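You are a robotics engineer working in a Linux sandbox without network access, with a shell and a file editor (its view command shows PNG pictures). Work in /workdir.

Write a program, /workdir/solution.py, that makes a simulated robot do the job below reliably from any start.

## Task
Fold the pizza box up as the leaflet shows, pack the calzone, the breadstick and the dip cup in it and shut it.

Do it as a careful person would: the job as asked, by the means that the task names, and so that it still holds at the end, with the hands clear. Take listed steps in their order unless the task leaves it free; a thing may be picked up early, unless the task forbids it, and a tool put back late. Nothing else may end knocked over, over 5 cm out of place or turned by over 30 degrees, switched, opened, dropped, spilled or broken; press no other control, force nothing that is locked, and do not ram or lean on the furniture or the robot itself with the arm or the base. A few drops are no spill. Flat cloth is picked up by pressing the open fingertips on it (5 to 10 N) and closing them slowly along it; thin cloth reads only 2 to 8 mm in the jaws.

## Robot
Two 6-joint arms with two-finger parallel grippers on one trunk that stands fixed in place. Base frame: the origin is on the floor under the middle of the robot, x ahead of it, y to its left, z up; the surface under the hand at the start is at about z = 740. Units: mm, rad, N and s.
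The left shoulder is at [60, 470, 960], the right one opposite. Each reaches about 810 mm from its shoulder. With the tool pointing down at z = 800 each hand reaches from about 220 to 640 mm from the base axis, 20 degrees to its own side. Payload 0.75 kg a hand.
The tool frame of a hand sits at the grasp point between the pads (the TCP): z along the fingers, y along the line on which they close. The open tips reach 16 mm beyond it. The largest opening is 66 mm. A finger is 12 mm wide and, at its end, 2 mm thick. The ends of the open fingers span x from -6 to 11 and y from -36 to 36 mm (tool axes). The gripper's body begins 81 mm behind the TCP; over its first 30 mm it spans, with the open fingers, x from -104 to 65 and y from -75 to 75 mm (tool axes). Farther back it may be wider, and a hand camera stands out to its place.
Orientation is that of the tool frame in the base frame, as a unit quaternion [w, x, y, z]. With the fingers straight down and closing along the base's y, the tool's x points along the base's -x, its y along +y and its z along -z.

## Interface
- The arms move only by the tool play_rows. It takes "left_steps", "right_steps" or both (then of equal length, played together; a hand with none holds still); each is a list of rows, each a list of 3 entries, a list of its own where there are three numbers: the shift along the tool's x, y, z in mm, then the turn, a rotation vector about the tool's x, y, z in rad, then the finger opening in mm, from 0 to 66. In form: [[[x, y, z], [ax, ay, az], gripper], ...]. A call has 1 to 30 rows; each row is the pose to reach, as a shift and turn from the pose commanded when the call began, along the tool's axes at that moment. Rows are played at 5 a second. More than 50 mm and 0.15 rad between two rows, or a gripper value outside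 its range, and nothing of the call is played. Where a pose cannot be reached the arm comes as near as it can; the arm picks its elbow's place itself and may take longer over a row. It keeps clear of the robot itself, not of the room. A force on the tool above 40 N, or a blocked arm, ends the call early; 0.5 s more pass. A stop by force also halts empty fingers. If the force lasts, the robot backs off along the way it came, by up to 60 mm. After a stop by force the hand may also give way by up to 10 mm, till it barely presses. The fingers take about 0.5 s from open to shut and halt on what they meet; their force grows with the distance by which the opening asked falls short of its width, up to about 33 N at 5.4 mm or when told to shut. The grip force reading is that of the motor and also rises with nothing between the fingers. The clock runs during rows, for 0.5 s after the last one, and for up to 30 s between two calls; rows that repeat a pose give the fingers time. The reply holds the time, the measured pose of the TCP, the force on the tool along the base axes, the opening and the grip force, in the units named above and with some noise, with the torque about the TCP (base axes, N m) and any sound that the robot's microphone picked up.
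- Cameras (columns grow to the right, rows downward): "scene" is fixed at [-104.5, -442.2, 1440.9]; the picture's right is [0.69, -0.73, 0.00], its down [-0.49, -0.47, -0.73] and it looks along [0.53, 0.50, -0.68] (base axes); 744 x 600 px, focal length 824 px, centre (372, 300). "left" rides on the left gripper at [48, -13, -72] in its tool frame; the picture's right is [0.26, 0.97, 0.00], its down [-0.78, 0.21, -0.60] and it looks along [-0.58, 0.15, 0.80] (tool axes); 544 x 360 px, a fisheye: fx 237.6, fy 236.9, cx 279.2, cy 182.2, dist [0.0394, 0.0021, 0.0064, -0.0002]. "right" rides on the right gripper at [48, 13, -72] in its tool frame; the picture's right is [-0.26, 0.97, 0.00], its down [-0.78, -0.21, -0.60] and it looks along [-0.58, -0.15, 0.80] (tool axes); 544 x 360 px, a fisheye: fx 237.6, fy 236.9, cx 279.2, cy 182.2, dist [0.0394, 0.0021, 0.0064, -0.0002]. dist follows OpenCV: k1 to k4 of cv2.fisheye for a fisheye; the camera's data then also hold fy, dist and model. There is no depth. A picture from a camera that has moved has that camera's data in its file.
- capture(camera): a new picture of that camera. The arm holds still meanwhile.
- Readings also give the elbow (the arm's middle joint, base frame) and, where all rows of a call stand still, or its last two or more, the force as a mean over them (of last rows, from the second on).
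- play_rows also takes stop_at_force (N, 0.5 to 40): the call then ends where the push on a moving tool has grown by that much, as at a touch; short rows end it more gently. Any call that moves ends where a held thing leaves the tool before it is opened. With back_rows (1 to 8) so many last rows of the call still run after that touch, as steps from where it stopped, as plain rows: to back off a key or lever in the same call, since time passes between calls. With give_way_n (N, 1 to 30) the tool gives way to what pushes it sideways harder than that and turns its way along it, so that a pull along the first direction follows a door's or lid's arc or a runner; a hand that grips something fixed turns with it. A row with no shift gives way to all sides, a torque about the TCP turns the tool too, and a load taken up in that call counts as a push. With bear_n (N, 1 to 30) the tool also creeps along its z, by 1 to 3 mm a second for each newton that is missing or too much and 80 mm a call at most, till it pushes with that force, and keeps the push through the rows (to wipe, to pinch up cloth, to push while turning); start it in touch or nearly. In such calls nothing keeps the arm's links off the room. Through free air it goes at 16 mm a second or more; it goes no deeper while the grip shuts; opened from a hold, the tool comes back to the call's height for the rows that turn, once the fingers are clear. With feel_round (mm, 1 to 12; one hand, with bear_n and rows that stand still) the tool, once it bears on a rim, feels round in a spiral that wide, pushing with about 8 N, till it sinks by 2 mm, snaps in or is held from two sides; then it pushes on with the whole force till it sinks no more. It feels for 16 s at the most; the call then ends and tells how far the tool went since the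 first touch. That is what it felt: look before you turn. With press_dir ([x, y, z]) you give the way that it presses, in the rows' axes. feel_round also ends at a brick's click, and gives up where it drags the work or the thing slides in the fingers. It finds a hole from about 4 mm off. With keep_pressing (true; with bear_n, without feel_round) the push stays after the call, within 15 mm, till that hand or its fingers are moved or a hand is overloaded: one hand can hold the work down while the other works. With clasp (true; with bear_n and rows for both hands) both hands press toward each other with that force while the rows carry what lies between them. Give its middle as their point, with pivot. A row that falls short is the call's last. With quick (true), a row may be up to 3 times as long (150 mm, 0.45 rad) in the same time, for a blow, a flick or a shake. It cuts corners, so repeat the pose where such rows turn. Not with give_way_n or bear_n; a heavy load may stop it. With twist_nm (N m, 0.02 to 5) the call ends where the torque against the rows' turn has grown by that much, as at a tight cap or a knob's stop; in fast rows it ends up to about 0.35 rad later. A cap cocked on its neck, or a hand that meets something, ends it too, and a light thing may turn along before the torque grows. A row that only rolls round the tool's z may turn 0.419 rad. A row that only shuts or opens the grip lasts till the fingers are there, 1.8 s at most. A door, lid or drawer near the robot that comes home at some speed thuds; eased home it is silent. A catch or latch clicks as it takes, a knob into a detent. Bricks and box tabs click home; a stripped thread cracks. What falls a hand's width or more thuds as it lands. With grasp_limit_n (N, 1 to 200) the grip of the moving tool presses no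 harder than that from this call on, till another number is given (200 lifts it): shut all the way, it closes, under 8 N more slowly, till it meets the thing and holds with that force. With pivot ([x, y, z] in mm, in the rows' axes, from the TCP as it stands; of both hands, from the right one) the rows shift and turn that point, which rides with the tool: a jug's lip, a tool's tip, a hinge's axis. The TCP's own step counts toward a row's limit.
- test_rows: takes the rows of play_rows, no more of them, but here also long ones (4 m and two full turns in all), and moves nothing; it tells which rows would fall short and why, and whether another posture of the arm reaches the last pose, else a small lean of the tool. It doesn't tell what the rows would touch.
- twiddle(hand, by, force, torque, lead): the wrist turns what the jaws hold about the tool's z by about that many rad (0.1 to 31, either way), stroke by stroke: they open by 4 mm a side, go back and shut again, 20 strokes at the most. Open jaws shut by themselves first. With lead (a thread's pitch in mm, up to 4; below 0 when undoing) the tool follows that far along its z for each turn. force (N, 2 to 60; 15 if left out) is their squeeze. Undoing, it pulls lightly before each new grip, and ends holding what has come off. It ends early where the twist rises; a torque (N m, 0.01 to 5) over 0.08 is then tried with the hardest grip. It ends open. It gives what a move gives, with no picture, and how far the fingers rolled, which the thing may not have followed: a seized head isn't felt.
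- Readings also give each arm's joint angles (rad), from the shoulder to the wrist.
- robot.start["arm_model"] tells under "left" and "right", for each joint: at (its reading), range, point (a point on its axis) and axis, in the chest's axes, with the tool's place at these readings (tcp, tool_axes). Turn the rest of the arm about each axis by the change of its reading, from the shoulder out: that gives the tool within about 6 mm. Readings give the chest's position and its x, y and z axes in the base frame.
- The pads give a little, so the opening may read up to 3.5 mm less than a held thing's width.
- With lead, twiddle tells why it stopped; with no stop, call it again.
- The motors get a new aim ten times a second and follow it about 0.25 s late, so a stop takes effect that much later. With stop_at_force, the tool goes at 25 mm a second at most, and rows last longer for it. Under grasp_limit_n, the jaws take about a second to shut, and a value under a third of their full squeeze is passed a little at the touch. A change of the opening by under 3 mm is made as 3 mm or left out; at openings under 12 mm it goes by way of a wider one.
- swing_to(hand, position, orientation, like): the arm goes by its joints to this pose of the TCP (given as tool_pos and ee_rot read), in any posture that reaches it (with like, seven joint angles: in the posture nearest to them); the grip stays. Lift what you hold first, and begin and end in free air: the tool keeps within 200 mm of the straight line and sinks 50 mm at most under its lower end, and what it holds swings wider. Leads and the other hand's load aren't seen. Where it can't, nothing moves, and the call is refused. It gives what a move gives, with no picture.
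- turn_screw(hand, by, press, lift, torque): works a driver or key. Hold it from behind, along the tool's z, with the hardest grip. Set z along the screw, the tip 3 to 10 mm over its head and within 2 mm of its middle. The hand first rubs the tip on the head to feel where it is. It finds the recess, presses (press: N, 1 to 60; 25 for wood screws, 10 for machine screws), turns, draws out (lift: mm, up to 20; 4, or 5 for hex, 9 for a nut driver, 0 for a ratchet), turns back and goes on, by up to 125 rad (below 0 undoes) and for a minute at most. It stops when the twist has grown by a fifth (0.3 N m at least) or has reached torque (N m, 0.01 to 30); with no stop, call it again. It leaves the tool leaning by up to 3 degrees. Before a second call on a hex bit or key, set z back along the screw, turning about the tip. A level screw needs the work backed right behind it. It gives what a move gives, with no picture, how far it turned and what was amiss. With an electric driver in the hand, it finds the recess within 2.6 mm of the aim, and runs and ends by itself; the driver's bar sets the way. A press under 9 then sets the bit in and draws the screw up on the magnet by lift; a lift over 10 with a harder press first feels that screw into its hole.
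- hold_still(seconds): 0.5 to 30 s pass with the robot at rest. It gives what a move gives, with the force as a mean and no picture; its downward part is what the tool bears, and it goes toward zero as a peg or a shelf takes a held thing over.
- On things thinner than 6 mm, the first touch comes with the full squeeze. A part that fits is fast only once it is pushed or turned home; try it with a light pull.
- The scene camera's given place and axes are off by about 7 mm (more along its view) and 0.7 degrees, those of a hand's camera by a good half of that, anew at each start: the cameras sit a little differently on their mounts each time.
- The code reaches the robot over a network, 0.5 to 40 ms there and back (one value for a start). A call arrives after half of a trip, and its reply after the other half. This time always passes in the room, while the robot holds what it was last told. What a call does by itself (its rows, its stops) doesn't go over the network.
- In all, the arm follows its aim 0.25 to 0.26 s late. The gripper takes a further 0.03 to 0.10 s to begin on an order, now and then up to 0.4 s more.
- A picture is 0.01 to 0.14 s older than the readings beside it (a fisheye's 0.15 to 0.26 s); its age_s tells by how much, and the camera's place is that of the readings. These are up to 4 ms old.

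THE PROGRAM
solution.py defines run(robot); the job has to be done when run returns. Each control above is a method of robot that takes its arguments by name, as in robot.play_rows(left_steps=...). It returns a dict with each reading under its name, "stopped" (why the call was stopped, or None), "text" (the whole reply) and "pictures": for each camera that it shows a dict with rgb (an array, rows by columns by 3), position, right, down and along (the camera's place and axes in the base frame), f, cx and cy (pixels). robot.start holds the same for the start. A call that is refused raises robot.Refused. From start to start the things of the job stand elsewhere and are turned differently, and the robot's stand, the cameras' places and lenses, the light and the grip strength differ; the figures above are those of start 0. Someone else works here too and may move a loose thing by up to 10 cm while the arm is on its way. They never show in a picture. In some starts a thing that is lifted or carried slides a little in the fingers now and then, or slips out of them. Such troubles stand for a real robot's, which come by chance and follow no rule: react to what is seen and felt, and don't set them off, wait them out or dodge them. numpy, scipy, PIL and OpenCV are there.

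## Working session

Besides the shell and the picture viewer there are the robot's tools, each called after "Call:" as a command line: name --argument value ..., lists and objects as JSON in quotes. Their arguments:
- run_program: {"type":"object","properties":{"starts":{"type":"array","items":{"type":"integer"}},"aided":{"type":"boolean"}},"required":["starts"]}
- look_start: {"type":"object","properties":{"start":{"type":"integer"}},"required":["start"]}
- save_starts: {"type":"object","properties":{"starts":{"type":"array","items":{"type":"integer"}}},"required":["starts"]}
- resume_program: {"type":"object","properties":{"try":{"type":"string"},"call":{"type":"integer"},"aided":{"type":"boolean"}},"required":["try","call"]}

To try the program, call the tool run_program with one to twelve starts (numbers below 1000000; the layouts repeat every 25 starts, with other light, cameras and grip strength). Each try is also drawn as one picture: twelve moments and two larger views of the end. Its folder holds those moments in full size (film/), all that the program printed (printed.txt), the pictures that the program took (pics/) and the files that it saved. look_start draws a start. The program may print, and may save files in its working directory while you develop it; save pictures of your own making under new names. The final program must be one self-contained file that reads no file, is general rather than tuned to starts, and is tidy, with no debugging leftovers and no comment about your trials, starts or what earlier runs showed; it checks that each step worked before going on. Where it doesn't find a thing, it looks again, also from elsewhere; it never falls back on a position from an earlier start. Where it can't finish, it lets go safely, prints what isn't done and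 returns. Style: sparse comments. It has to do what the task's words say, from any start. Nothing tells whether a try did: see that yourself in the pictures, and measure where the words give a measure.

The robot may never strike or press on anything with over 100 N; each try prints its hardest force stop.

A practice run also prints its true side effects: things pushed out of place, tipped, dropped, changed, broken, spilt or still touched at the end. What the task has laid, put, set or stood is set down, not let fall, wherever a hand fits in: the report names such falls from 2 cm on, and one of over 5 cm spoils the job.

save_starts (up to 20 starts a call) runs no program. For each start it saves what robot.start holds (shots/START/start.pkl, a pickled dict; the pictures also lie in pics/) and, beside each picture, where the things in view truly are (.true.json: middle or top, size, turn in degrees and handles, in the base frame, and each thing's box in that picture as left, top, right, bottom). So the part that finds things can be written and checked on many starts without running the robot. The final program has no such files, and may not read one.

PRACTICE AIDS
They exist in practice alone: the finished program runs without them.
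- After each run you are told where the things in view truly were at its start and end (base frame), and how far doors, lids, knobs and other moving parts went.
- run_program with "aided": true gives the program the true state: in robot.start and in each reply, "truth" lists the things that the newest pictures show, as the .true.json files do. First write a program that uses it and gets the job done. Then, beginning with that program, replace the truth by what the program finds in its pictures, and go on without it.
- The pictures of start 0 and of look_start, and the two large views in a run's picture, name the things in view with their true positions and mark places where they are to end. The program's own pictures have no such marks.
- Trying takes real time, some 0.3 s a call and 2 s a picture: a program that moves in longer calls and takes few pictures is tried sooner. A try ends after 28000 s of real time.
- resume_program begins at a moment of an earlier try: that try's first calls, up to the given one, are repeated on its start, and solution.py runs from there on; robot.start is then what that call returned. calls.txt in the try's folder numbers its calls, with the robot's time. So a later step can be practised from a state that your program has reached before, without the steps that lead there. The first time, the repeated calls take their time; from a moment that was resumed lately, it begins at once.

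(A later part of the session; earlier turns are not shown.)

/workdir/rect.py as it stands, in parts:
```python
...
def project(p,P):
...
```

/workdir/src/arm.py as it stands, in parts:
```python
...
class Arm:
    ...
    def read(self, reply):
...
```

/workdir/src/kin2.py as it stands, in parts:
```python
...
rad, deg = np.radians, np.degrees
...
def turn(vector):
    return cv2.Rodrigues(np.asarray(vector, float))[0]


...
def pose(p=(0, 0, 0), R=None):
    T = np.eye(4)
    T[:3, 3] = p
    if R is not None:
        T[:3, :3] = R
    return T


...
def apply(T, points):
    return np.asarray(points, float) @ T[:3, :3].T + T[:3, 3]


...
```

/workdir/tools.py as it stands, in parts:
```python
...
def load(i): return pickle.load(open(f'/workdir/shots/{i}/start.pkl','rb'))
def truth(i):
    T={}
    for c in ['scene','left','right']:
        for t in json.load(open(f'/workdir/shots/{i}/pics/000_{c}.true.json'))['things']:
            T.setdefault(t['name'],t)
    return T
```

```bash
cd /workdir && for f in e16 e17 e18 e19 e20 e21 e22 e23 e24 e25 e26 e27 e28 e29 e30 e31 e32; do echo "#### $f"; cat src/$f.py; done; cat fake.py tools.py last.sh mont.py; cat t2.py t3.py
```

```text
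#### e16
def run(robot):
    import pickle
    g = Folder(robot); L, R = g.left, g.right
    g.look(); g.truth()
    arm = L
    log = []
    for spot, tilt in (((70, 0), 0), ((-70, 40), 0)):
        p = apply(g.box.place, [*spot, 3])
        s = finger(p, axes(-Z, X), 6)
        g.travel(arm, s.moved(Z * 40))
        g.go(arm, s.moved(Z * 6), pace=5)
        arm.side[:] = 0
        out = []
        for f in list(range(-6, 30, 3)) + list(range(30, -12, -3)):
            st = s.moved(Z * 0, push=-Z * f)
            q = arm.chain.solve(st.T)
            elbow, wrist, T, axis = arm.chain.links(q)
            pivot = np.array([arm.chain.shoulder] * 2 + [elbow] + [wrist] * 3)
            bend = np.sum(axis * np.cross(apply(T, st.point) - pivot, st.push), 1) / STIFFNESS
            load = np.sum(axis * np.cross(wrist + 90 * T[:3, 2] - pivot, -Z), 1) / 1000
            sag = load * [0, 0.041, 0.027, 0.11, 0.04, 0]
            qc = q - arm.offset - sag + bend
            C = arm.chain.tool(qc)
            D = inv(arm.command) @ C
            r = robot.play_rows(left_steps=[[D[:3, 3].tolist(), turn_of(D[:3, :3]).tolist(), 6]] * 3)
            arm.command = C
            g.take(r)
            log.append((spot, f, qc, arm.q.copy(), arm.force.copy(), apply(arm.at, TIP), load))
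            out.append(f"{f}:{apply(arm.at, TIP)[2] - 743:.1f}/{arm.force[2]:.0f}")
        print(" ".join(out))
        arm.strain = arm.aim = arm.q + arm.offset
        g.go(arm, s.moved(Z * 40))
    pickle.dump(log, open("log.pkl", "wb"))
#### e17
def run(robot):
    g = Folder(robot); L, R = g.left, g.right
    g.look(); print(g.truth())
    g.park(R)
    g.pinch(L, "inner", [(0, 0)], stages=1, tilt=44, V=1)
    g.hold(L, [(0, (0, 50))])
    g.raise_front(R, V=1)
#### e18
def run(robot):
    g = Folder(robot); L, R = g.left, g.right
    g.look(); print(g.truth())
    g.rise(L)
    g.park(R)
    start = g.box.place
    goal = pose([390, 100, 740], turn(Z * rad(-3)))
    g.hold(L, [(0, (0, 30))], press=14)
    d = goal[:3, 3] - start[:3, 3]
    g.go(L, L.step.moved(push=14 * (0.5 * unit(d) - Z)), L.step.moved(d, push=14 * (0.5 * unit(d) - Z)), pace=8)
    g.go(L, L.step.moved(push=-22 * Z))
    g.look(); g.show(L)
    g.roll(R, V=1)
#### e19
def run(robot):
    g = Folder(robot); L, R = g.left, g.right
    g.look(); print(g.truth())
    g.rise(R, 30)
    g.hold(R, [(0, (0, -70)), (0.3, (0, -110))])
    def push(name, top, wait, gain=1.0, tag=""):
        g.box = box = g.true_box(); first = box.angles[name]
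        Rm = box.place[:3, :3] @ axes(-Z, Y)
        def at(a, clear=0, load=0):
            st = against(box.bent({name: a}), name, 20, 40, Rm, torque=load * crease_torque(name, a))
            return st.moved(clear * unit(-st.box.frame(name)[:3, 2] * [1, 1, 0]), push=st.push)
        start = at(min(first, 70), 14)
        g.travel(L, start.moved(Z * 65))
        g.go(L, start, *[at(a, load=gain * min(1, max(0, a - first) / 25)) for a in np.linspace(first, top, 5)], pace=12)
        g.show(L, f"{name} {top}")
        for _ in range(wait):
            robot.hold_still(seconds=30)
        if wait: g.grip(L, 0); g.show(L, "held")
        g.go(L, at(top - 25, load=0.3), at(100, load=0.1), at(70, 14), at(70, 14).moved(Z * 65), pace=20)
        g.look("left"); g.show(L, "   rest")
    push("near side", 135, 0)
    push("near side", 135, 1)
    push("near side", 135, 3)
    push("far side", 168, 0, 1.6)
    push("far side", 168, 1, 1.6)
    robot.hold_still(seconds=30); g.look(); g.show(L, "later")
#### e20
def run(robot):
    g = Folder(robot); L, R = g.left, g.right
    g.look(); print(g.truth())
    g.rise(R, 30)
    g.hold(R, [(0, (0, -20)), (0.3, (0, -70))])
    g.look("left")
    g.pinch(L, "far wing", [(0, 245)], V=1)
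    for top in (100, 130, 150, 165, 178):
        g.sweep(L, "far wing", top, [(0, 245)], (10,))
#### e21
def run(robot):
    g = Folder(robot); L, R = g.left, g.right
    g.look(); print(g.truth())
    g.rise(R, 30)
    g.hold(R, [(0, (0, -70)), (0.3, (0, -110))])
    g.look("left")
    for name, force in (("near side", 20), ("far side", 27)):
        g.box = box = g.true_box(); first = box.angles[name]
        Rm = box.place[:3, :3] @ axes(-Z, X)
        def at(a, f=0):
            return against(box.bent({name: a}), name, 20, 44, Rm, torque=f * 44)
        start = beside(at(first), name, 10)
        g.travel(L, start.moved(Z * 65))
        g.go(L, start, at(first), at(100, 6), at(120, 8), at(138, 10), pace=12); g.show(L, name)
        for a in (144, 150, 156, 162, 168, 174):
            if not g.play({L: L.line([at(a, force)], 2) + [at(a, force)] * 8}): break
            g.show(L, a)
        g.go(L, at(150, 5), at(120, 3), at(95), beside(at(80), name, 10), beside(at(80), name, 10).moved(Z * 65), pace=20)
        g.look("left"); g.show(L, "   rest")
#### e22
def run(robot):
    g = Folder(robot); L, R = g.left, g.right
    g.look(); g.truth()
    g.walls()
    g.ears()
#### e23
def run(robot):
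    g = Folder(robot); L, R = g.left, g.right
    g.look(); g.truth()
    g.pinch(L, "near side", [(0, 0)], V=1)
#### e24
def run(robot):
    g = Folder(robot); L, R = g.left, g.right
    g.known = {"near side":85,"far side":84,"near back ear":87,"far back ear":84,"near front ear":84,"far front ear":84, "front": 38, "top": 10}
    g.look(); g.truth()
    g.anchor(R); g.anchor(L)
    g.roll(R)
#### e25
def run(robot):
    g = Folder(robot); L, R = g.left, g.right
    for c in ("left", "right", "scene"): g.look(c)
    for n, t in g.things.items():
        if "front" in n or "wall" in n: print(n, t["centre"], t.get("size"), t.get("now"))
#### e26
KNOWN = {"near side":90,"far side":90,"near back ear":87,"far back ear":84,"near front ear":90,"far front ear":90, "front": 90, "top": 80, "inner": 100}
def run(robot):
    g = Folder(robot); L, R = g.left, g.right
    g.known = KNOWN
    g.look(); g.truth()
    g.anchor(R); g.anchor(L); g.rise(L, 80); g.park(L)
    def steps(way):
        step = finger(apply(g.box.place, [0, -88, 56]), g.box.place[:3, :3] @ turn(X * rad(way[0])) @ axes(-Z, way[1] * X), 30)
        return [step.moved(Z * 40), step]
    above, step = steps(g.plan(R, [(t / 50, (t, s)) for t in (0, 8, 16) for s in (1, -1)], steps, "press", ["top", "inner", "front"]))
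    g.travel(R, above)
    for f in (0, 8, 16, 24, 30, 0):
        g.go(R, step.moved(push=-Z * f), pace=8); g.show(R, f"press {f}")
    g.go(R, above); g.look("right"); g.show(R)
#### e27
KNOWN = {"near side":90,"far side":90,"near back ear":87,"far back ear":84,"near front ear":90,"far front ear":90, "front": 90, "top": 90, "inner": 90}
def run(robot):
    g = Folder(robot); L, R = g.left, g.right
    g.known = KNOWN
    g.look(); g.truth()
    g.anchor(R); g.anchor(L); g.park(R)
    g.lift(L, "flap", [(0, 0), (0.2, 25), (0.2, -25)], 30)
    for name in ("near wing", "far wing"):
        g.lift(L, name, [(0, 245), (0.2, 225), (0.2, 265)], 58)
#### e28
KNOWN = {"near side":90,"far side":90,"near back ear":87,"far back ear":84,"near front ear":90,"far front ear":90, "front": 90, "top": 90, "inner": 90, "flap": 39, "near wing": 69, "far wing": 71}
def run(robot):
    g = Folder(robot); L, R = g.left, g.right
    g.known = KNOWN
    g.look(); g.truth()
    g.anchor(R); g.anchor(L)
    g.hold(R, [(0, (0, 30)), (0.2, (0, 0))], width=50)
    for name in ("near wing", "far wing"):
        g.sweep(L, name, 176, [(0, 235)], (10,), V=1)
#### e29
KNOWN = {"near side":90,"far side":90,"near back ear":87,"far back ear":84,"near front ear":90,"far front ear":90, "front": 90, "top": 90, "inner": 90, "flap": 39, "near wing": 88, "far wing": 94}
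def run(robot):
    g = Folder(robot); L, R = g.left, g.right
    g.known = KNOWN
    g.look(); g.truth()
    g.anchor(R); g.anchor(L); g.rise(R, 80)
    g.raise_back(L, V=1)
    g.rise(R, 80)
#### e30
KNOWN = {"near side":90,"far side":90,"near back ear":87,"far back ear":84,"near front ear":90,"far front ear":90, "front": 90, "top": 90, "inner": 90, "flap": 39, "near wing": 88, "far wing": 94, "back": 37, "lid": 11}
def run(robot):
    g = Folder(robot); L, R = g.left, g.right
    g.known = KNOWN
    g.look(); g.truth()
    g.anchor(R); g.anchor(L)
    g.shut(V=1)
    g.take(robot.hold_still(seconds=5)); g.look(); g.show(R)
#### e31
KNOWN = {"near side":90,"far side":90,"near back ear":87,"far back ear":84,"near front ear":90,"far front ear":90, "front": 90, "top": 90, "inner": 90, "flap": 39, "near wing": 88, "far wing": 94}
def run(robot):
    g = Folder(robot); L, R = g.left, g.right
    g.known = KNOWN
    g.look(); g.truth()
    g.anchor(R); g.anchor(L); g.rise(R, 80); g.hold(R, [(0, (0, -25))])
    g.sweep(L, "flap", 118, [(0, 0)], (12,))
    g.lift_lid(L, V=1); g.raise_back(L, V=1)
    g.let_go(R)
    g.shut(V=1)
    g.take(robot.hold_still(seconds=5)); g.look(); g.show(R)
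#### e32
KNOWN = {"near side":90,"far side":90,"near back ear":87,"far back ear":84,"near front ear":90,"far front ear":90, "front": 90, "top": 90, "inner": 90, "flap": 58, "near wing": 90, "far wing": 94, "back": 38, "lid": 12}
def run(robot):
    g = Folder(robot); L, R = g.left, g.right
    g.known = KNOWN
    g.look(); g.truth()
    g.anchor(R); g.anchor(L); g.rise(R, 80)
    g.shut(V=1)
    g.take(robot.hold_still(seconds=5)); g.look(); g.show(R)
"""Kinematic stand-in for the robot, for checking plans offline."""
import pickle, importlib.util, numpy as np, os
from scipy.spatial.transform import Rotation
def module(path="solution.py"):
    spec = importlib.util.spec_from_file_location("sol", path); m = importlib.util.module_from_spec(spec); spec.loader.exec_module(m); return m
class Fake:
    class Refused(Exception): pass
    def __init__(self, S, i=0):
        self.S = S; self.start = pickle.load(open(f"/workdir/shots/{i}/start.pkl", "rb")); self.start.pop("truth", None)
        self.state = {k: v for k, v in self.start.items() if k.startswith(("left_", "right_"))}
        self.chain = {h: S.Chain(self.start["arm_model"][h], np.array(self.start["chest position"])) for h in ("left", "right")}
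        self.T = {}; self.calls = 0; self.rows = 0
        for h in self.chain:
            w, x, y, z = self.state[h + "_ee_rot"]; self.T[h] = S.pose(self.state[h + "_tool_pos"], Rotation.from_quat([x, y, z, w]).as_matrix())
    def put(self, h, T, width=None):
        self.T[h] = T; q = self.chain[h].solve(T); x, y, z, w = Rotation.from_matrix(T[:3, :3]).as_quat()
        if q is None: print("UNREACHABLE", h, T[:3, 3]); return
        j = np.zeros(7); j[self.chain[h].used] = q
        self.state |= {h + "_tool_pos": T[:3, 3].tolist(), h + "_ee_rot": [w, x, y, z], h + "_joint angles": j.tolist()}
        if width is not None: self.state[h + "_width"] = width
    def reply(self):
        self.calls += 1
        return self.state | {"stopped": None, "text": "", "pictures": {}}
    def play_rows(self, left_steps=None, right_steps=None, **k):
        for h, rows in (("left", left_steps), ("right", right_steps)):
            if rows:
                s, t, w = rows[-1]; self.put(h, self.T[h] @ self.S.pose(s, self.S.turn(t)), w)
        self.rows += len(left_steps or right_steps)
        return self.reply()
    def swing_to(self, hand, position, orientation, like=None):
        w, x, y, z = orientation; self.put(hand, self.S.pose(position, Rotation.from_quat([x, y, z, w]).as_matrix())); return self.reply()
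    def hold_still(self, seconds): return self.reply()
    def capture(self, camera): return {"pictures": {}}
def rig(place, yaw=0, angles={}, i=0):
    S = module(); os.chdir("/tmp")
    g = S.Folder(Fake(S, i)); os.chdir("/workdir")
    g.take = lambda r: S.Rig.take(g, r)
    g.box = S.Box(S.pose([*place, 740], S.turn(S.Z * S.rad(yaw))), angles)
    g.look = lambda *a: None; g.truth = lambda: ""
    g.show = lambda h, tag="": print(tag) if "(" in tag else None
    return S, g
import pickle, json, numpy as np, cv2
def load(i): return pickle.load(open(f'/workdir/shots/{i}/start.pkl','rb'))
def truth(i):
    T={}
    for c in ['scene','left','right']:
        for t in json.load(open(f'/workdir/shots/{i}/pics/000_{c}.true.json'))['things']:
            T.setdefault(t['name'],t)
    return T
#!/bin/bash
cd /workdir; d=$(ls -d runs/* | tail -1); echo $d; cut -c1-${1:-220} $d/printed.txt
import sys
from PIL import Image
def mont(files,out='v/a.png',cols=2,scale=1.5,gain=1.0,gamma=1.0):
    ims=[Image.open(f).convert('RGB') for f in files]
    w=max(i.width for i in ims); h=max(i.height for i in ims)
    w=int(w*scale);h=int(h*scale)
    rows=(len(ims)+cols-1)//cols
    W=Image.new('RGB',(w*cols,h*rows))
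    for j,i in enumerate(ims):
        W.paste(i.resize((int(i.width*scale),int(i.height*scale)),Image.LANCZOS),((j%cols)*w,(j//cols)*h))
    W.point(lambda v:min(255,int(255*(v*gain/255)**gamma))).save(out)
if __name__=='__main__':
    a=sys.argv[1:]; k={}
    fs=[]
    for x in a:
        if '=' in x:
            n,v=x.split('='); k[n]=v if n=='out' else (int(v) if n=='cols' else float(v))
        else: fs.append(x)
    mont(fs,**k)
exec(open('src/kin.py').read())
import pickle,glob
from rect import project
np.set_printoptions(suppress=True,precision=2,linewidth=200)
# half outline, anticlockwise for x>0 going from front to back
HALF=np.array([(0,-198.7),(31,-198.7),(32,-201.8),(64,-201.8),(65,-198.7),(80.8,-198.7),(83.8,-149.4),(83.8,-142.6),(86.5,-142.6),(88.5,-148),(125.7,-148),(135.7,-128.2),(135.7,-88.2),(137.6,-88.2),(137.6,88.2),(135.7,88.2),(135.7,126.8),(125.7,146.5),(88.5,146.5),(82,147),(94.6,152.6),(105.9,163.4),(115.7,178.2),(124.9,196.6),(124.9,292.3),(82,309.4),(82,316.2),(77.2,316.2),(65.3,358.2),(0,358.2)],float)
SKIP={1,3,6,7,8,12,14,18,25,26}
def samples(H,step=5):
    P=[];N=[];I=[]
    for sx in (1,-1):
        for i in range(len(H)-1):
            if i in SKIP: continue
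            a,b=H[i],H[i+1]; L=np.linalg.norm(b-a); n=max(1,int(L/step))
            t=(b-a)/L
            for s in (np.arange(n)+.5)/n:
                p=a+(b-a)*s
                P.append([p[0]*sx,p[1],3]); N.append([t[1]*sx,-t[0],0]); I.append((i,s))
    return np.array(P),np.array(N),np.array(I)
def moved(p,x):
    R=turn(x[3:6]); q=dict(p); q['position']=p['position']+x[:3]
    for k in('right','down','along'): q[k]=R@p[k]
    return q
def features(rgb):
    f=cv2.GaussianBlur(rgb.astype(np.float32),(0,0),0.7)
    ch=(f[...,0]*.6+f[...,1]*.4-f[...,2])/(f[...,0]*.6+f[...,1]*.4+f[...,2]+20)
    return np.dstack([ch,f[...,0],f[...,2]])
def measure(p,F,Pw,Nw,r):
    uv=project(p,Pw); T=np.cross(Z,Nw); t=project(p,Pw+T*.5)-uv; t/=np.linalg.norm(t,axis=1)[:,None]
    n=np.stack([t[:,1],-t[:,0]],1); n*=np.sign(np.sum(n*(project(p,Pw+Nw*.5)-uv),1))[:,None]
    s=np.arange(-r-3,r+3.01,.5)
    prof=0
    for k in (-1.5,0,1.5):
        g=(uv[:,None]+n[:,None]*s[None,:,None]+k*t[:,None]).astype(np.float32)
        prof=prof+cv2.remap(F,g[...,0],g[...,1],cv2.INTER_LINEAR,borderValue=(0,0,0))/3
    ins,out=prof[:,:-12],prof[:,12:]
    g=prof[:,4:-8,0]-prof[:,8:-4,0]
    ok=(ins[...,1]>55)&(out[...,2]>40)&(ins[...,0]>0.15)&(ins[...,0]-out[...,0]>0.08)
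    sc=g*ok*np.exp(-.5*(s[6:-6]/r)**2)
    k=np.clip(sc.argmax(1),1,sc.shape[1]-2); i=np.arange(len(k))
    a,b,c=g[i,k-1],g[i,k],g[i,k+1]
    d=s[6:-6][k]+.5*np.clip(.5*(a-c)/np.minimum(a-2*b+c,-1e-6),-1,1)
    good=sc[i,k]>0.03
    return uv+n*d[:,None],n,good
def fit(p,B,H=HALF):
    F=features(p['rgb']); P,N,I=samples(H); x=np.zeros(6)
    Pw=apply(B,P); Nw=N@B[:3,:3].T
    prior=np.array([8,8,8,.06,.06,.06])
    for r in (30,24,16,10,6,4,3,3):
        q=moved(p,x)
        see=np.sum((q['position']-Pw)*Nw,1)>0
        Pe=Pw-np.outer(see,Z)*3
        m,n,good=measure(q,F,Pe,Nw,r)
        for it in range(4):
            res=lambda x: np.sum((project(moved(p,x),Pe)-m)*n,1)[good]
            e=res(x); J=np.stack([(res(x+d*prior*1e-3)-e)*1e3 for d in np.eye(6)],1)
            w=1/(1+(e/(r*.25))**2)**2/(r*.25)**2
            x=x-prior*np.linalg.solve(J.T@(J*w[:,None])+np.eye(6),J.T@(w*e)+x/prior)
    cov=np.linalg.inv(J.T@(J*w[:,None])+np.eye(6))*np.outer(prior,prior)
    return dict(x=x,e=e,m=m[good],n=n[good],I=I[good],P=P[good],N=N[good],see=see[good],cov=cov,uv=project(moved(p,x),Pe))
if __name__=='__main__':
    out=[];ims=[]
    for f in sorted(glob.glob('runs/006*/log.pkl')):
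        for e in pickle.load(open(f,'rb')):
            if 'pic' not in e: continue
            r=fit(e['pic'],e['B']); r.update(f=f,log=e); out.append(r)
            if 'start0' in f: print(f[9:16],e['h'],(np.abs(r['e'])<1).sum(),len(r['e']),'%.2f'%np.median(np.abs(r['e'])),r['x'][:3],deg(r['x'][3:]),np.sqrt(np.diag(r['cov']))[:3])
            im=e['pic']['rgb'].copy()
            for u in r['uv']: cv2.circle(im,tuple((u*16).astype(int)),16,(0,0,255),-1,16,4)
            for u in r['m']: cv2.circle(im,tuple((u*16).astype(int)),12,(255,0,0),-1,16,4)
            ims.append(im)
    pickle.dump(out,open('v/fits.pkl','wb'))
    cv2.imwrite('v/a.png',np.vstack([np.hstack(ims[k:k+9:3]) for k in (0,17,35)])[...,::-1])
from t2 import *
from tools import load
from scipy.optimize import least_squares
out=pickle.load(open('v/fits.pkl','rb'))
# outline refinement: per segment normal offsets at both ends, marginalising the camera poses
nH=len(HALF)-1
A=np.zeros((2*nH+2,2*nH+2)); b=np.zeros(2*nH+2)
for r in out:
    p=r['log']['pic'];B=r['log']['B'];x=r['x']
    k=(np.abs(r['e'])<1.5)
    if k.sum()<80: continue
    Pe=apply(B,r['P']-np.outer(r['see'],Z)*3)[k];Nw=(r['N']@B[:3,:3].T)[k];m=r['m'][k];n=r['n'][k];I=r['I'][k]
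    res=lambda x,d=0: np.sum((project(moved(p,x),Pe+d*Nw)-m)*n,1)
    e=res(x);sc=np.array([1,1,1,.01,.01,.01])
    J=np.stack([(res(x+d*sc*1e-3)-e)*1e3 for d in np.eye(6)],1)
    g=(res(x,1e-3)-e)*1e3
    K=np.zeros((len(e),2*nH+2));K[:,-1]=1;K[:,-2]=r['see'][k];i=np.arange(len(e))
    K[i,2*I[:,0].astype(int)]=g*(1-I[:,1]);K[i,2*I[:,0].astype(int)+1]=g*I[:,1]
    Q=np.eye(len(e))-J@np.linalg.pinv(J)
    A+=K.T@Q@K;b-=K.T@Q@e
d=np.linalg.solve(A+np.eye(2*nH+2)*1,b).reshape(-1,2)
for i in range(nH):
    if i not in SKIP: print(i,HALF[i],HALF[i+1],d[i])
print('bias',d[-1])
d0=load(0)
C={h:Chain(d0['arm_model'][h],np.array([0,0,960])) for h in ['left','right']}
def loads(c,q):
    elbow, wrist, T, axis = c.links(q)
    pivot = np.array([c.shoulder] * 2 + [elbow] + [wrist] * 3)
    return np.sum(axis * np.cross(wrist + 90 * T[:3, 2] - pivot, -Z), 1) / 1000
def campose(p): return pose(p['position'],np.column_stack([p['right'],p['down'],p['along']]))
def se3(x): return pose(x[:3],turn(x[3:]))
for f in sorted(set(r['f'] for r in out)):
  for h in ('left','right'):
    E=[r for r in out if r['f']==f and r['log']['h']==h and (np.abs(r['e'])<1).sum()>80]
    c=C[h]
    for mode in (0,2):
      def res(x,raw=False):
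        o=[]
        for r in E:
            e=r['log'];q=e['q'];Tc=campose(e['pic']);ld=loads(c,q)
            dq=x[:6]*.01
            if mode>=1: dq=dq+x[15:21]*ld*.1
            if mode>=2: dq=dq+x[21:27]*.01*np.tanh(ld/0.005)
            Tt=c.tool(q+dq)@se3(x[6:12]*[1,1,1,.01,.01,.01])@inv(c.tool(q))@Tc
            Tt=about(e['B'][:3,3],Z,x[14]*.01)@Tt; Tt[:2,3]+=x[12:14]
            v=np.r_[Tt[:3,3]-Tc[:3,3],turn_of(Tt[:3,:3]@Tc[:3,:3].T)]-r['x']
            o.append(v*[1,1,1,57,57,57] if raw else np.linalg.solve(np.linalg.cholesky(r['cov']+np.diag([.3,.3,.3,.001,.001,.001])**2),v))
        if raw: return np.array(o)
        return np.r_[np.concatenate(o),x/np.r_[[3]*6,[4]*3,[1]*3,.5,.5,.5,[1]*6,[1]*6]]
      s=least_squares(res,np.zeros(27))
      print(f[9:16],h[0],mode,'rms',res(s.x,True).std(0),'off',s.x[:6].round(1),'mnt',s.x[6:12].round(1),'\n      flex',s.x[15:21].round(1),'bl',s.x[21:].round(1)) if mode==2 else print('    ',mode,res(s.x,True).std(0))
```

```bash
cd /workdir && cat shots/0/pics/*scene*.true.json 2>/dev/null | head -c 5000 || ls -R shots/0; ls -R shots/0; ls runs | tail -5; ls runs/069_start0
```

```text
{"time_s": 0.0, "things": [{"name": "pizza box", "centre": [416.0, 110.0, 741.0], "size": [173.0, 183.0, 3.0], "yaw": 11.0, "tilt": 0, "foot_top_z": [740.0, 743.0], "box": [248, 243, 445, 376]}, {"name": "calzone", "centre": [398.0, -261.0, 761.0], "size": [86.0, 48.0, 21.0], "yaw": -55.0, "tilt": 0, "foot_top_z": [750.0, 771.0], "box": [550, 453, 638, 497]}, {"name": "pizza box inside", "top": [416.0, 111.0, 743.0], "size": [146.0, 146.0], "yaw": 11.0}, {"name": "breadstick", "centre": [474.0, -222.0, 760.0], "size": [103.0, 28.0, 20.0], "yaw": -68.0, "tilt": 0, "foot_top_z": [750.0, 770.0], "box": [553, 389, 650, 431]}, {"name": "dip cup",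 "centre": [545.0, -185.0, 762.0], "size": [54.0, 54.0, 25.0], "yaw": -52.0, "tilt": 0, "foot_top_z": [750.0, 775.0], "box": [585, 331, 634, 376]}, {"name": "pizza box left side", "centre": [306.0, 88.0, 741.0], "moves": "turns", "axis": [-0.2, 0.98, 0.0], "pivot": [332.0, 93.0, 741.0], "now": 0.0, "shut_open": [90.0, 0.0], "box": [223, 317, 370, 402]}, {"name": "pizza box left front ear", "centre": [329.0, -27.0, 741.0], "handles": [[344.0, -48.0, 741.0]], "moves": "turns", "axis": [-0.98, -0.2, 0.0], "pivot": [323.0, 1.0, 741.0], "now": -0.0, "shut_open": [90.0, 0.0], "box": [346, 375, 413, 418]}, {"name": "pizza box front wall", "centre": [439.0, -5.0, 741.0], "moves": "turns", "axis": [-0.98, -0.2, 0.0], "pivot": [434.0, 20.0, 741.0], "now": -0.0, "shut_open": [90.0, 0.0], "box": [372, 291, 481, 394]}, {"name": "pizza box wall top", "centre": [445.0, -34.0, 741.0], "moves": "turns", "axis": [-0.98, -0.2, 0.0], "pivot": [444.0, -30.0, 741.0], "now": -0.0, "shut_open": [90.0, 0.0], "box": [412, 306, 484, 394]}, {"name": "serving board", "centre": [474.0, -222.0, 745.0], "size": [125.0, 280.0, 10.0], "yaw": -62.0, "tilt": 0, "foot_top_z": [740.0, 750.0], "box": [523, 320, 662, 541]}, {"name": "pizza box left back ear", "centre": [284.0, 202.0, 741.0], "handles": [[290.0, 226.0, 741.0]], "moves": "turns", "axis": [0.98, 0.2, 0.0], "pivot": [289.0, 174.0, 741.0], "now": 0.0, "shut_open": [90.0, 0.0], "box": [194, 301, 248, 340]}, {"name": "pizza box inner wall", "centre": [450.0, -62.0, 741.0], "handles": [[454.0, -78.0, 741.0]], "moves": "turns", "axis": [-0.98, -0.2, 0.0], "pivot": [446.0, -37.0, 741.0], "now": 0.0, "shut_open": [90.0, 0.0], "box": [416, 308, 519, 411]}, {"name": "pizza box back wall", "centre": [394.0, 225.0, 741.0], "moves": "turns", "axis": [0.98, 0.2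, 0.0], "pivot": [399.0, 200.0, 741.0], "now": -0.0, "shut_open": [90.0, 0.0], "box": [216, 231, 327, 317]}, {"name": "pizza box right side", "centre": [526.0, 132.0, 741.0], "moves": "turns", "axis": [0.2, -0.98, 0.0], "pivot": [501.0, 127.0, 741.0], "now": 0.0, "shut_open": [90.0, 0.0], "box": [330, 225, 462, 290]}, {"name": "pizza box right front ear", "centre": [549.0, 16.0, 741.0], "handles": [[549.0, -7.0, 741.0]], "moves": "turns", "axis": [-0.98, -0.2, 0.0], "pivot": [544.0, 45.0, 741.0], "now": -0.0, "shut_open": [90.0, 0.0], "box": [444, 269, 498, 306]}, {"name": "pizza box right back ear", "centre": [503.0, 246.0, 741.0], "handles": [[495.0, 267.0, 741.0]], "moves": "turns", "axis": [0.98, 0.2, 0.0], "pivot": [510.0, 218.0, 741.0], "now": 0.0, "shut_open": [90.0, 0.0], "box": [297, 216, 350, 243]}]}shots/0:
pics
start.pkl

shots/0/pics:
000_left.json
000_left.png
000_left.true.json
000_right.json
000_right.png
000_right.true.json
000_scene.json
000_scene.png
000_scene.true.json
065_start0
066_start0
067_start0
068_start0
069_start0
calls.txt
film
film.png
pics
printed.txt
replies.txt
solution.py
```

```bash
cd /workdir && ls runs/068_start0/pics | head -20; ls runs/068_start0/pics | wc -l; python3 mont.py shots/4/pics/000_right.png shots/9/pics/000_right.png shots/14/pics/000_right.png shots/17/pics/000_right.png shots/4/pics/000_left.png shots/9/pics/000_left.png cols=3 scale=1.0; tail -3 runs/068_start0/calls.txt | cut -c1-200; cat rect.py
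```

```text
396_left.json
396_left.png
397_scene.json
397_scene.png
407_left.json
407_left.png
421_scene.json
421_scene.png
439_scene.json
439_scene.png
453_right.json
453_right.png
454_scene.json
454_scene.png
461_scene.json
461_scene.png
469_scene.json
469_scene.png
471_scene.json
471_scene.png
20
407 712.5 s capture
408 718.0 s hold_still
409 718.0 s capture
from tools import *
def project(p,P):
    P=np.asarray(P,float); d=P-p['position']
    x=d@p['right'];y=d@p['down'];z=d@p['along']
    if p.get('model')=='fisheye':
        r=np.hypot(x,y); th=np.arctan2(r,z); k=p['dist']
        td=th*(1+k[0]*th**2+k[1]*th**4+k[2]*th**6+k[3]*th**8)
        s=td/np.maximum(r,1e-9)
        return np.stack([p['f']*x*s+p['cx'],p['fy']*y*s+p['cy']],-1)
    return np.stack([p['f']*x/z+p['cx'],p['f']*y/z+p['cy']],-1)
def rectify(p,c,yaw,xr,yr,s,z=743):
    a=np.radians(yaw)
    u=np.arange(yr[1],yr[0],-1/s); v=np.arange(xr[1],xr[0],-1/s)
    Y,X=np.meshgrid(u,v)
    P=np.stack([c[0]+X*np.cos(a)-Y*np.sin(a),c[1]+X*np.sin(a)+Y*np.cos(a),0*X+z],-1)
    uv=project(p,P).astype(np.float32)
    return cv2.remap(p['rgb'],uv[...,0],uv[...,1],cv2.INTER_CUBIC)
if __name__=='__main__':
    out=[]
    for i in [6,17]:
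        d=load(i);b=truth(i)['pizza box']
        im=rectify(d['pictures']['scene'],b['centre'],b['yaw'],(-160,160),(-220,400),3)
        im=np.clip(im*1.5,0,255).astype(np.uint8)
        for y in range(-200,400,50):
            cv2.line(im,((400-y)*3,0),((400-y)*3,20),(0,255,0));cv2.putText(im,str(y),((400-y)*3,35),0,.5,(0,255,0))
        for x in range(-150,160,50):
            cv2.line(im,(0,(160-x)*3),(20,(160-x)*3),(0,255,0));cv2.putText(im,str(x),(25,(160-x)*3),0,.5,(0,255,0))
        out.append(im)
    cv2.imwrite('v/a.png',np.vstack(out)[...,::-1])
```

View /workdir/v/a.png

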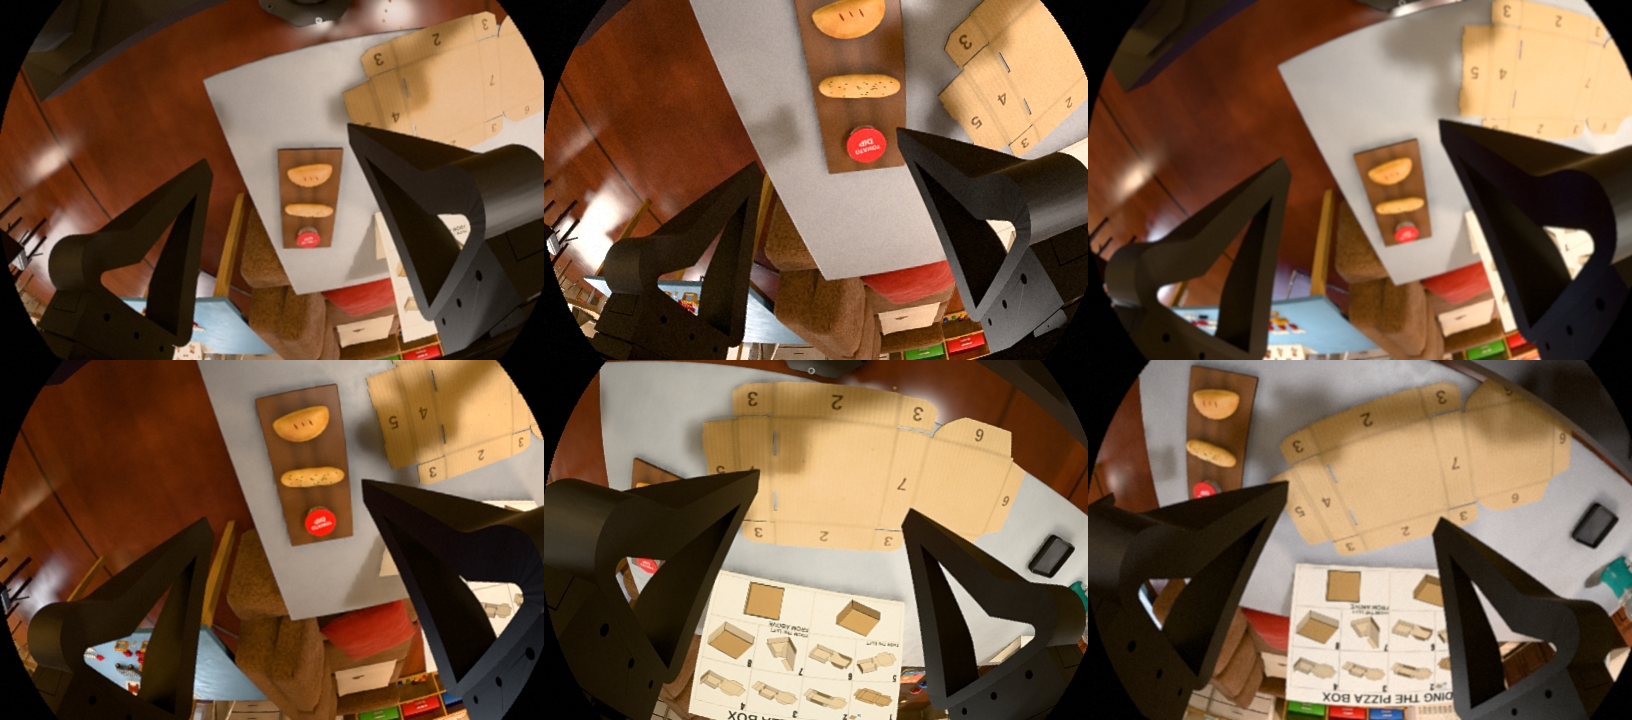

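```bash
cd /workdir && cat > a_.py <<'E'
from tools import *
import matplotlib
E
cat > a_.py <<'E'
from tools import *
ims=[]
for i in range(25):
    d=load(i)
    for c in ('left','right'):
        f=cv2.GaussianBlur(d['pictures'][c]['rgb'].astype(np.float32),(0,0),1)+8
        k=f.max(2)>60
        a=np.log(f[...,0]/f[...,2])[k]; b=np.log(f[...,0]/f[...,1])[k]
        H,_,_=np.histogram2d(b,a,bins=(110,160),range=((-.3,1.35),(-.5,1.9)))
        im=cv2.applyColorMap(np.clip(np.log(H+1)*42,0,255).astype(np.uint8),cv2.COLORMAP_INFERNO)
        for x in (0,.5,1,1.5): im[:,int((x+.5)/2.4*160)]=(90,90,90)
        for y in (0,.5,1): im[int((y+.3)/1.65*110)]=(90,90,90)
        cv2.putText(im,f"{i}{c[0]}",(2,105),0,.45,(255,255,255))
        ims.append(im)
cv2.imwrite('v/a.png',np.vstack([np.hstack(ims[k:k+10]) for k in range(0,50,10)]))
print(d['pictures']['left'].keys(), {k:v for k,v in d['pictures']['left'].items() if k!='rgb'})
E
python3 a_.py
```

```text
dict_keys(['position', 'right', 'down', 'along', 'f', 'cx', 'cy', 'fy', 'dist', 'model', 'age_s', 'rgb']) {'position': array([ 282.7,  108.6, 1113.7]), 'right': array([-0.2518,  0.9676,  0.015 ]), 'down': array([0.783 , 0.1946, 0.5908]), 'along': array([ 0.5689,  0.1606, -0.8066]), 'f': 237.6, 'cx': 279.2, 'cy': 182.2, 'fy': 236.9, 'dist': array([ 0.0394,  0.0021,  0.0064, -0.0002]), 'model': 'fisheye', 'age_s': 0.221}
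```

View /workdir/v/a.png

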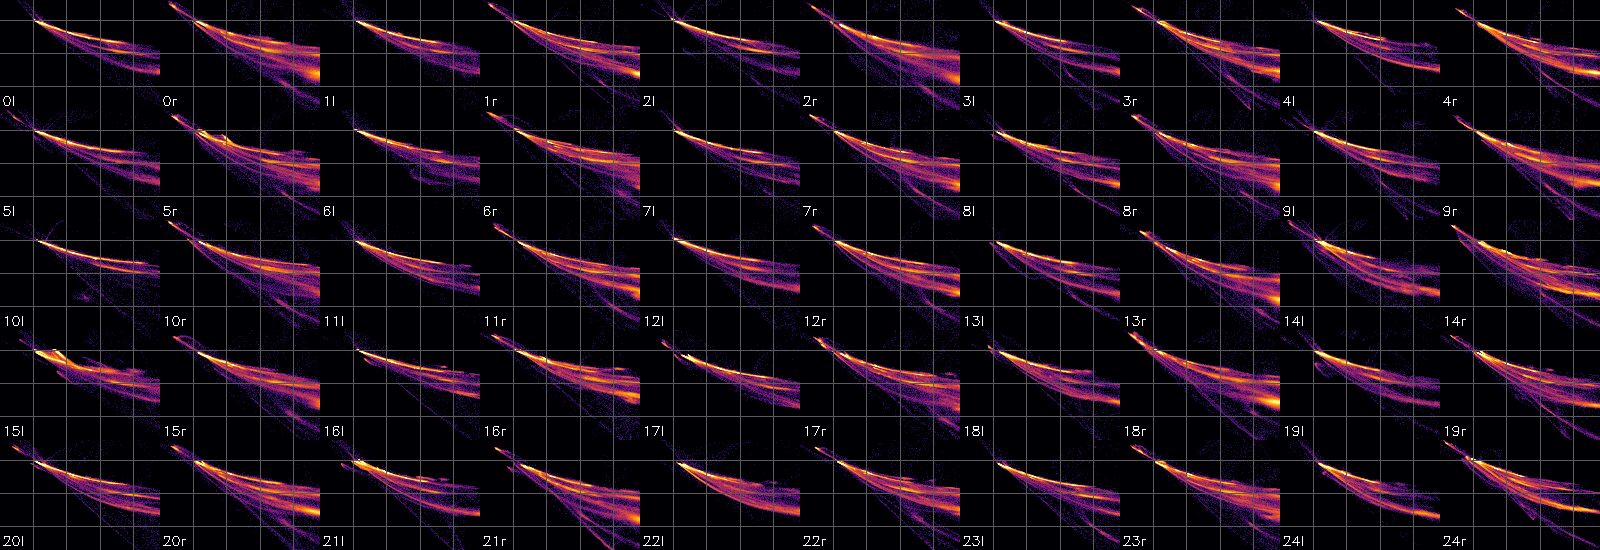

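```bash
cd /workdir && cat > a_.py <<'E'
from tools import *
from rect import project
import sys
exec(open('src/kin2.py').read()); exec(open('src/box2.py').read())
np.set_printoptions(suppress=True,precision=2,linewidth=200)
def samp(p,P):
    uv=project(p,P); k=(uv[:,0]>5)&(uv[:,0]<538)&(uv[:,1]>5)&(uv[:,1]<355)
    f=cv2.GaussianBlur(p['rgb'].astype(np.float32),(0,0),1)
    v=f[uv[k,1].astype(int),uv[k,0].astype(int)]; return v[v.max(1)>55]
def st(v):
    if len(v)<10: return '-'
    a=np.log((v[:,0]+8)/(v[:,2]+8)); b=np.log((v[:,0]+8)/(v[:,1]+8))
    return f"{np.percentile(v[:,0],[10,50,90]).astype(int)} a{np.percentile(a,[10,50,90])} b{np.percentile(b,[10,50,90])}"
r=np.random.default_rng(0)
for i in range(0,25):
    d=load(i); t=truth(i); b=t['pizza box']; B=pose([*b['centre'][:2],743],turn(Z*rad(b['yaw'])))
    P=apply(B,np.c_[r.uniform(-70,70,500),r.uniform(-120,280,500),np.zeros(500)])
    Q=apply(B,np.c_[r.uniform(-100,100,500),r.uniform(410,450,500),np.zeros(500)])
    print(i,st(samp(d['pictures']['left'],P)),'|',st(samp(d['pictures']['left'],Q)))
E
python3 a_.py
```

```text
0 [135 206 213] a[0.54 0.56 0.83] b[0.19 0.2  0.26] | [142 156 164] a[0.05 0.05 0.06] b[0.01 0.02 0.02]
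1 [147 224 252] a[0.55 0.58 1.03] b[0.19 0.2  0.3 ] | [71 77 79] a[1.55 1.99 2.1 ] b[0.65 0.77 0.79]
2 [124 202 209] a[0.5  0.53 1.01] b[0.18 0.18 0.29] | [158 162 164] a[0.01 0.01 0.02] b[-0.    0.    0.01]
3 [134 200 205] a[0.48 0.51 0.91] b[0.18 0.19 0.29] | [163 166 170] a[0.05 0.06 0.06] b[0.02 0.03 0.03]
4 [175 241 245] a[0.49 0.52 0.8 ] b[0.18 0.19 0.26] | [ 80 197 205] a[0.08 0.08 2.03] b[0.02 0.02 0.74]
5 [157 203 223] a[0.52 0.55 0.66] b[0.18 0.19 0.22] | [ 76 146 153] a[0.04 0.04 1.36] b[0.01 0.01 0.62]
6 [179 223 228] a[0.52 0.53 0.6 ] b[0.17 0.18 0.21] | [180 183 188] a[0.08 0.09 0.1 ] b[0.02 0.02 0.03]
7 [117 190 197] a[0.52 0.54 1.1 ] b[0.19 0.19 0.31] | [159 163 166] a[0.05 0.06 0.06] b[0.02 0.03 0.03]
8 [180 236 244] a[0.54 0.55 0.69] b[0.21 0.21 0.25] | [177 189 195] a[0.07 0.08 0.09] b[0.04 0.04 0.05]
9 [183 223 227] a[0.47 0.49 0.58] b[0.19 0.2  0.22] | [ 70 157 169] a[0.03 0.04 0.6 ] b[0.03 0.04 0.32]
10 [105 174 220] a[0.57 0.68 1.47] b[0.19 0.22 0.33] | [ 72 145 153] a[0.06 0.06 0.06] b[0.   0.   0.01]
11 [126 213 226] a[0.52 0.55 1.09] b[0.19 0.2  0.31] | [ 79 162 172] a[0.05 0.06 1.92] b[0.02 0.03 0.72]
12 [131 211 221] a[0.5  0.52 1.1 ] b[0.16 0.16 0.29] | [160 169 179] a[0.02 0.03 0.04] b[-0.02 -0.01 -0.01]
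13 [147 211 217] a[0.55 0.58 0.8 ] b[0.21 0.22 0.29] | [156 166 172] a[0.08 0.1  0.1 ] b[0.04 0.05 0.06]
14 [224 242 250] a[0.53 0.56 0.58] b[0.18 0.19 0.2 ] | [105 209 212] a[0.07 0.08 0.11] b[0.02 0.03 0.05]
15 [253 254 254] a[0.32 0.36 0.41] b[0.   0.03 0.07] | [ 69 102 231] a[0.08 0.18 0.56] b[0.06 0.1  0.29]
16 [187 213 225] a[0.56 0.58 0.61] b[0.17 0.18 0.19] | [ 69 144 150] a[0.08 0.09 1.8 ] b[0.   0.01 0.64]
17 [151 230 249] a[0.68 0.71 1.31] b[0.27 0.28 0.4 ] | [177 187 193] a[0.17 0.18 0.19] b[0.09 0.1  0.11]
18 [137 223 236] a[0.58 0.62 1.09] b[0.21 0.22 0.32] | [170 180 188] a[0.12 0.14 0.15] b[0.04 0.05 0.06]
19 [205 240 243] a[0.5  0.51 0.57] b[0.19 0.19 0.21] | [192 198 202] a[0.04 0.05 0.06] b[0.02 0.03 0.03]
20 [150 223 234] a[0.56 0.58 1.  ] b[0.21 0.22 0.32] | [177 181 185] a[0.07 0.08 0.08] b[0.04 0.04 0.05]
21 [210 254 254] a[0.45 0.48 0.61] b[0.16 0.18 0.22] | [ 76 221 234] a[0.03 0.05 0.14] b[0.02 0.03 0.08]
22 [225 249 252] a[0.5  0.53 0.58] b[0.21 0.22 0.24] | [ 97 204 216] a[0.13 0.14 2.  ] b[0.07 0.08 0.74]
23 [161 215 231] a[0.57 0.59 0.82] b[0.23 0.24 0.3 ] | [174 181 187] a[0.11 0.12 0.13] b[0.07 0.08 0.08]
24 [149 214 216] a[0.48 0.51 0.72] b[0.21 0.22 0.29] | [ 97 192 198] a[0.09 0.1  0.14] b[0.05 0.06 0.09]
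```

```bash
cd /workdir && cat > a_.py <<'E'
from tools import *
ims=[]
for i in (0,5,10,15,17,21):
    d=load(i)
    for c in ('left','right')[i%2:i%2+1]:
        rgb=d['pictures'][c]['rgb']
        f=cv2.GaussianBlur(rgb.astype(np.float32),(0,0),.7)
        u=f[...,1]-f[...,2]; v=f[...,0]-f[...,1]
        cm=lambda x: cv2.applyColorMap(np.clip(x*255/120+20,0,255).astype(np.uint8),cv2.COLORMAP_TURBO)
        ims.append(np.hstack([rgb[...,::-1],cm(u),cm(v)])[:240])
cv2.imwrite('v/a.png',np.vstack(ims))
E
python3 a_.py
```

```text
(no output)
```

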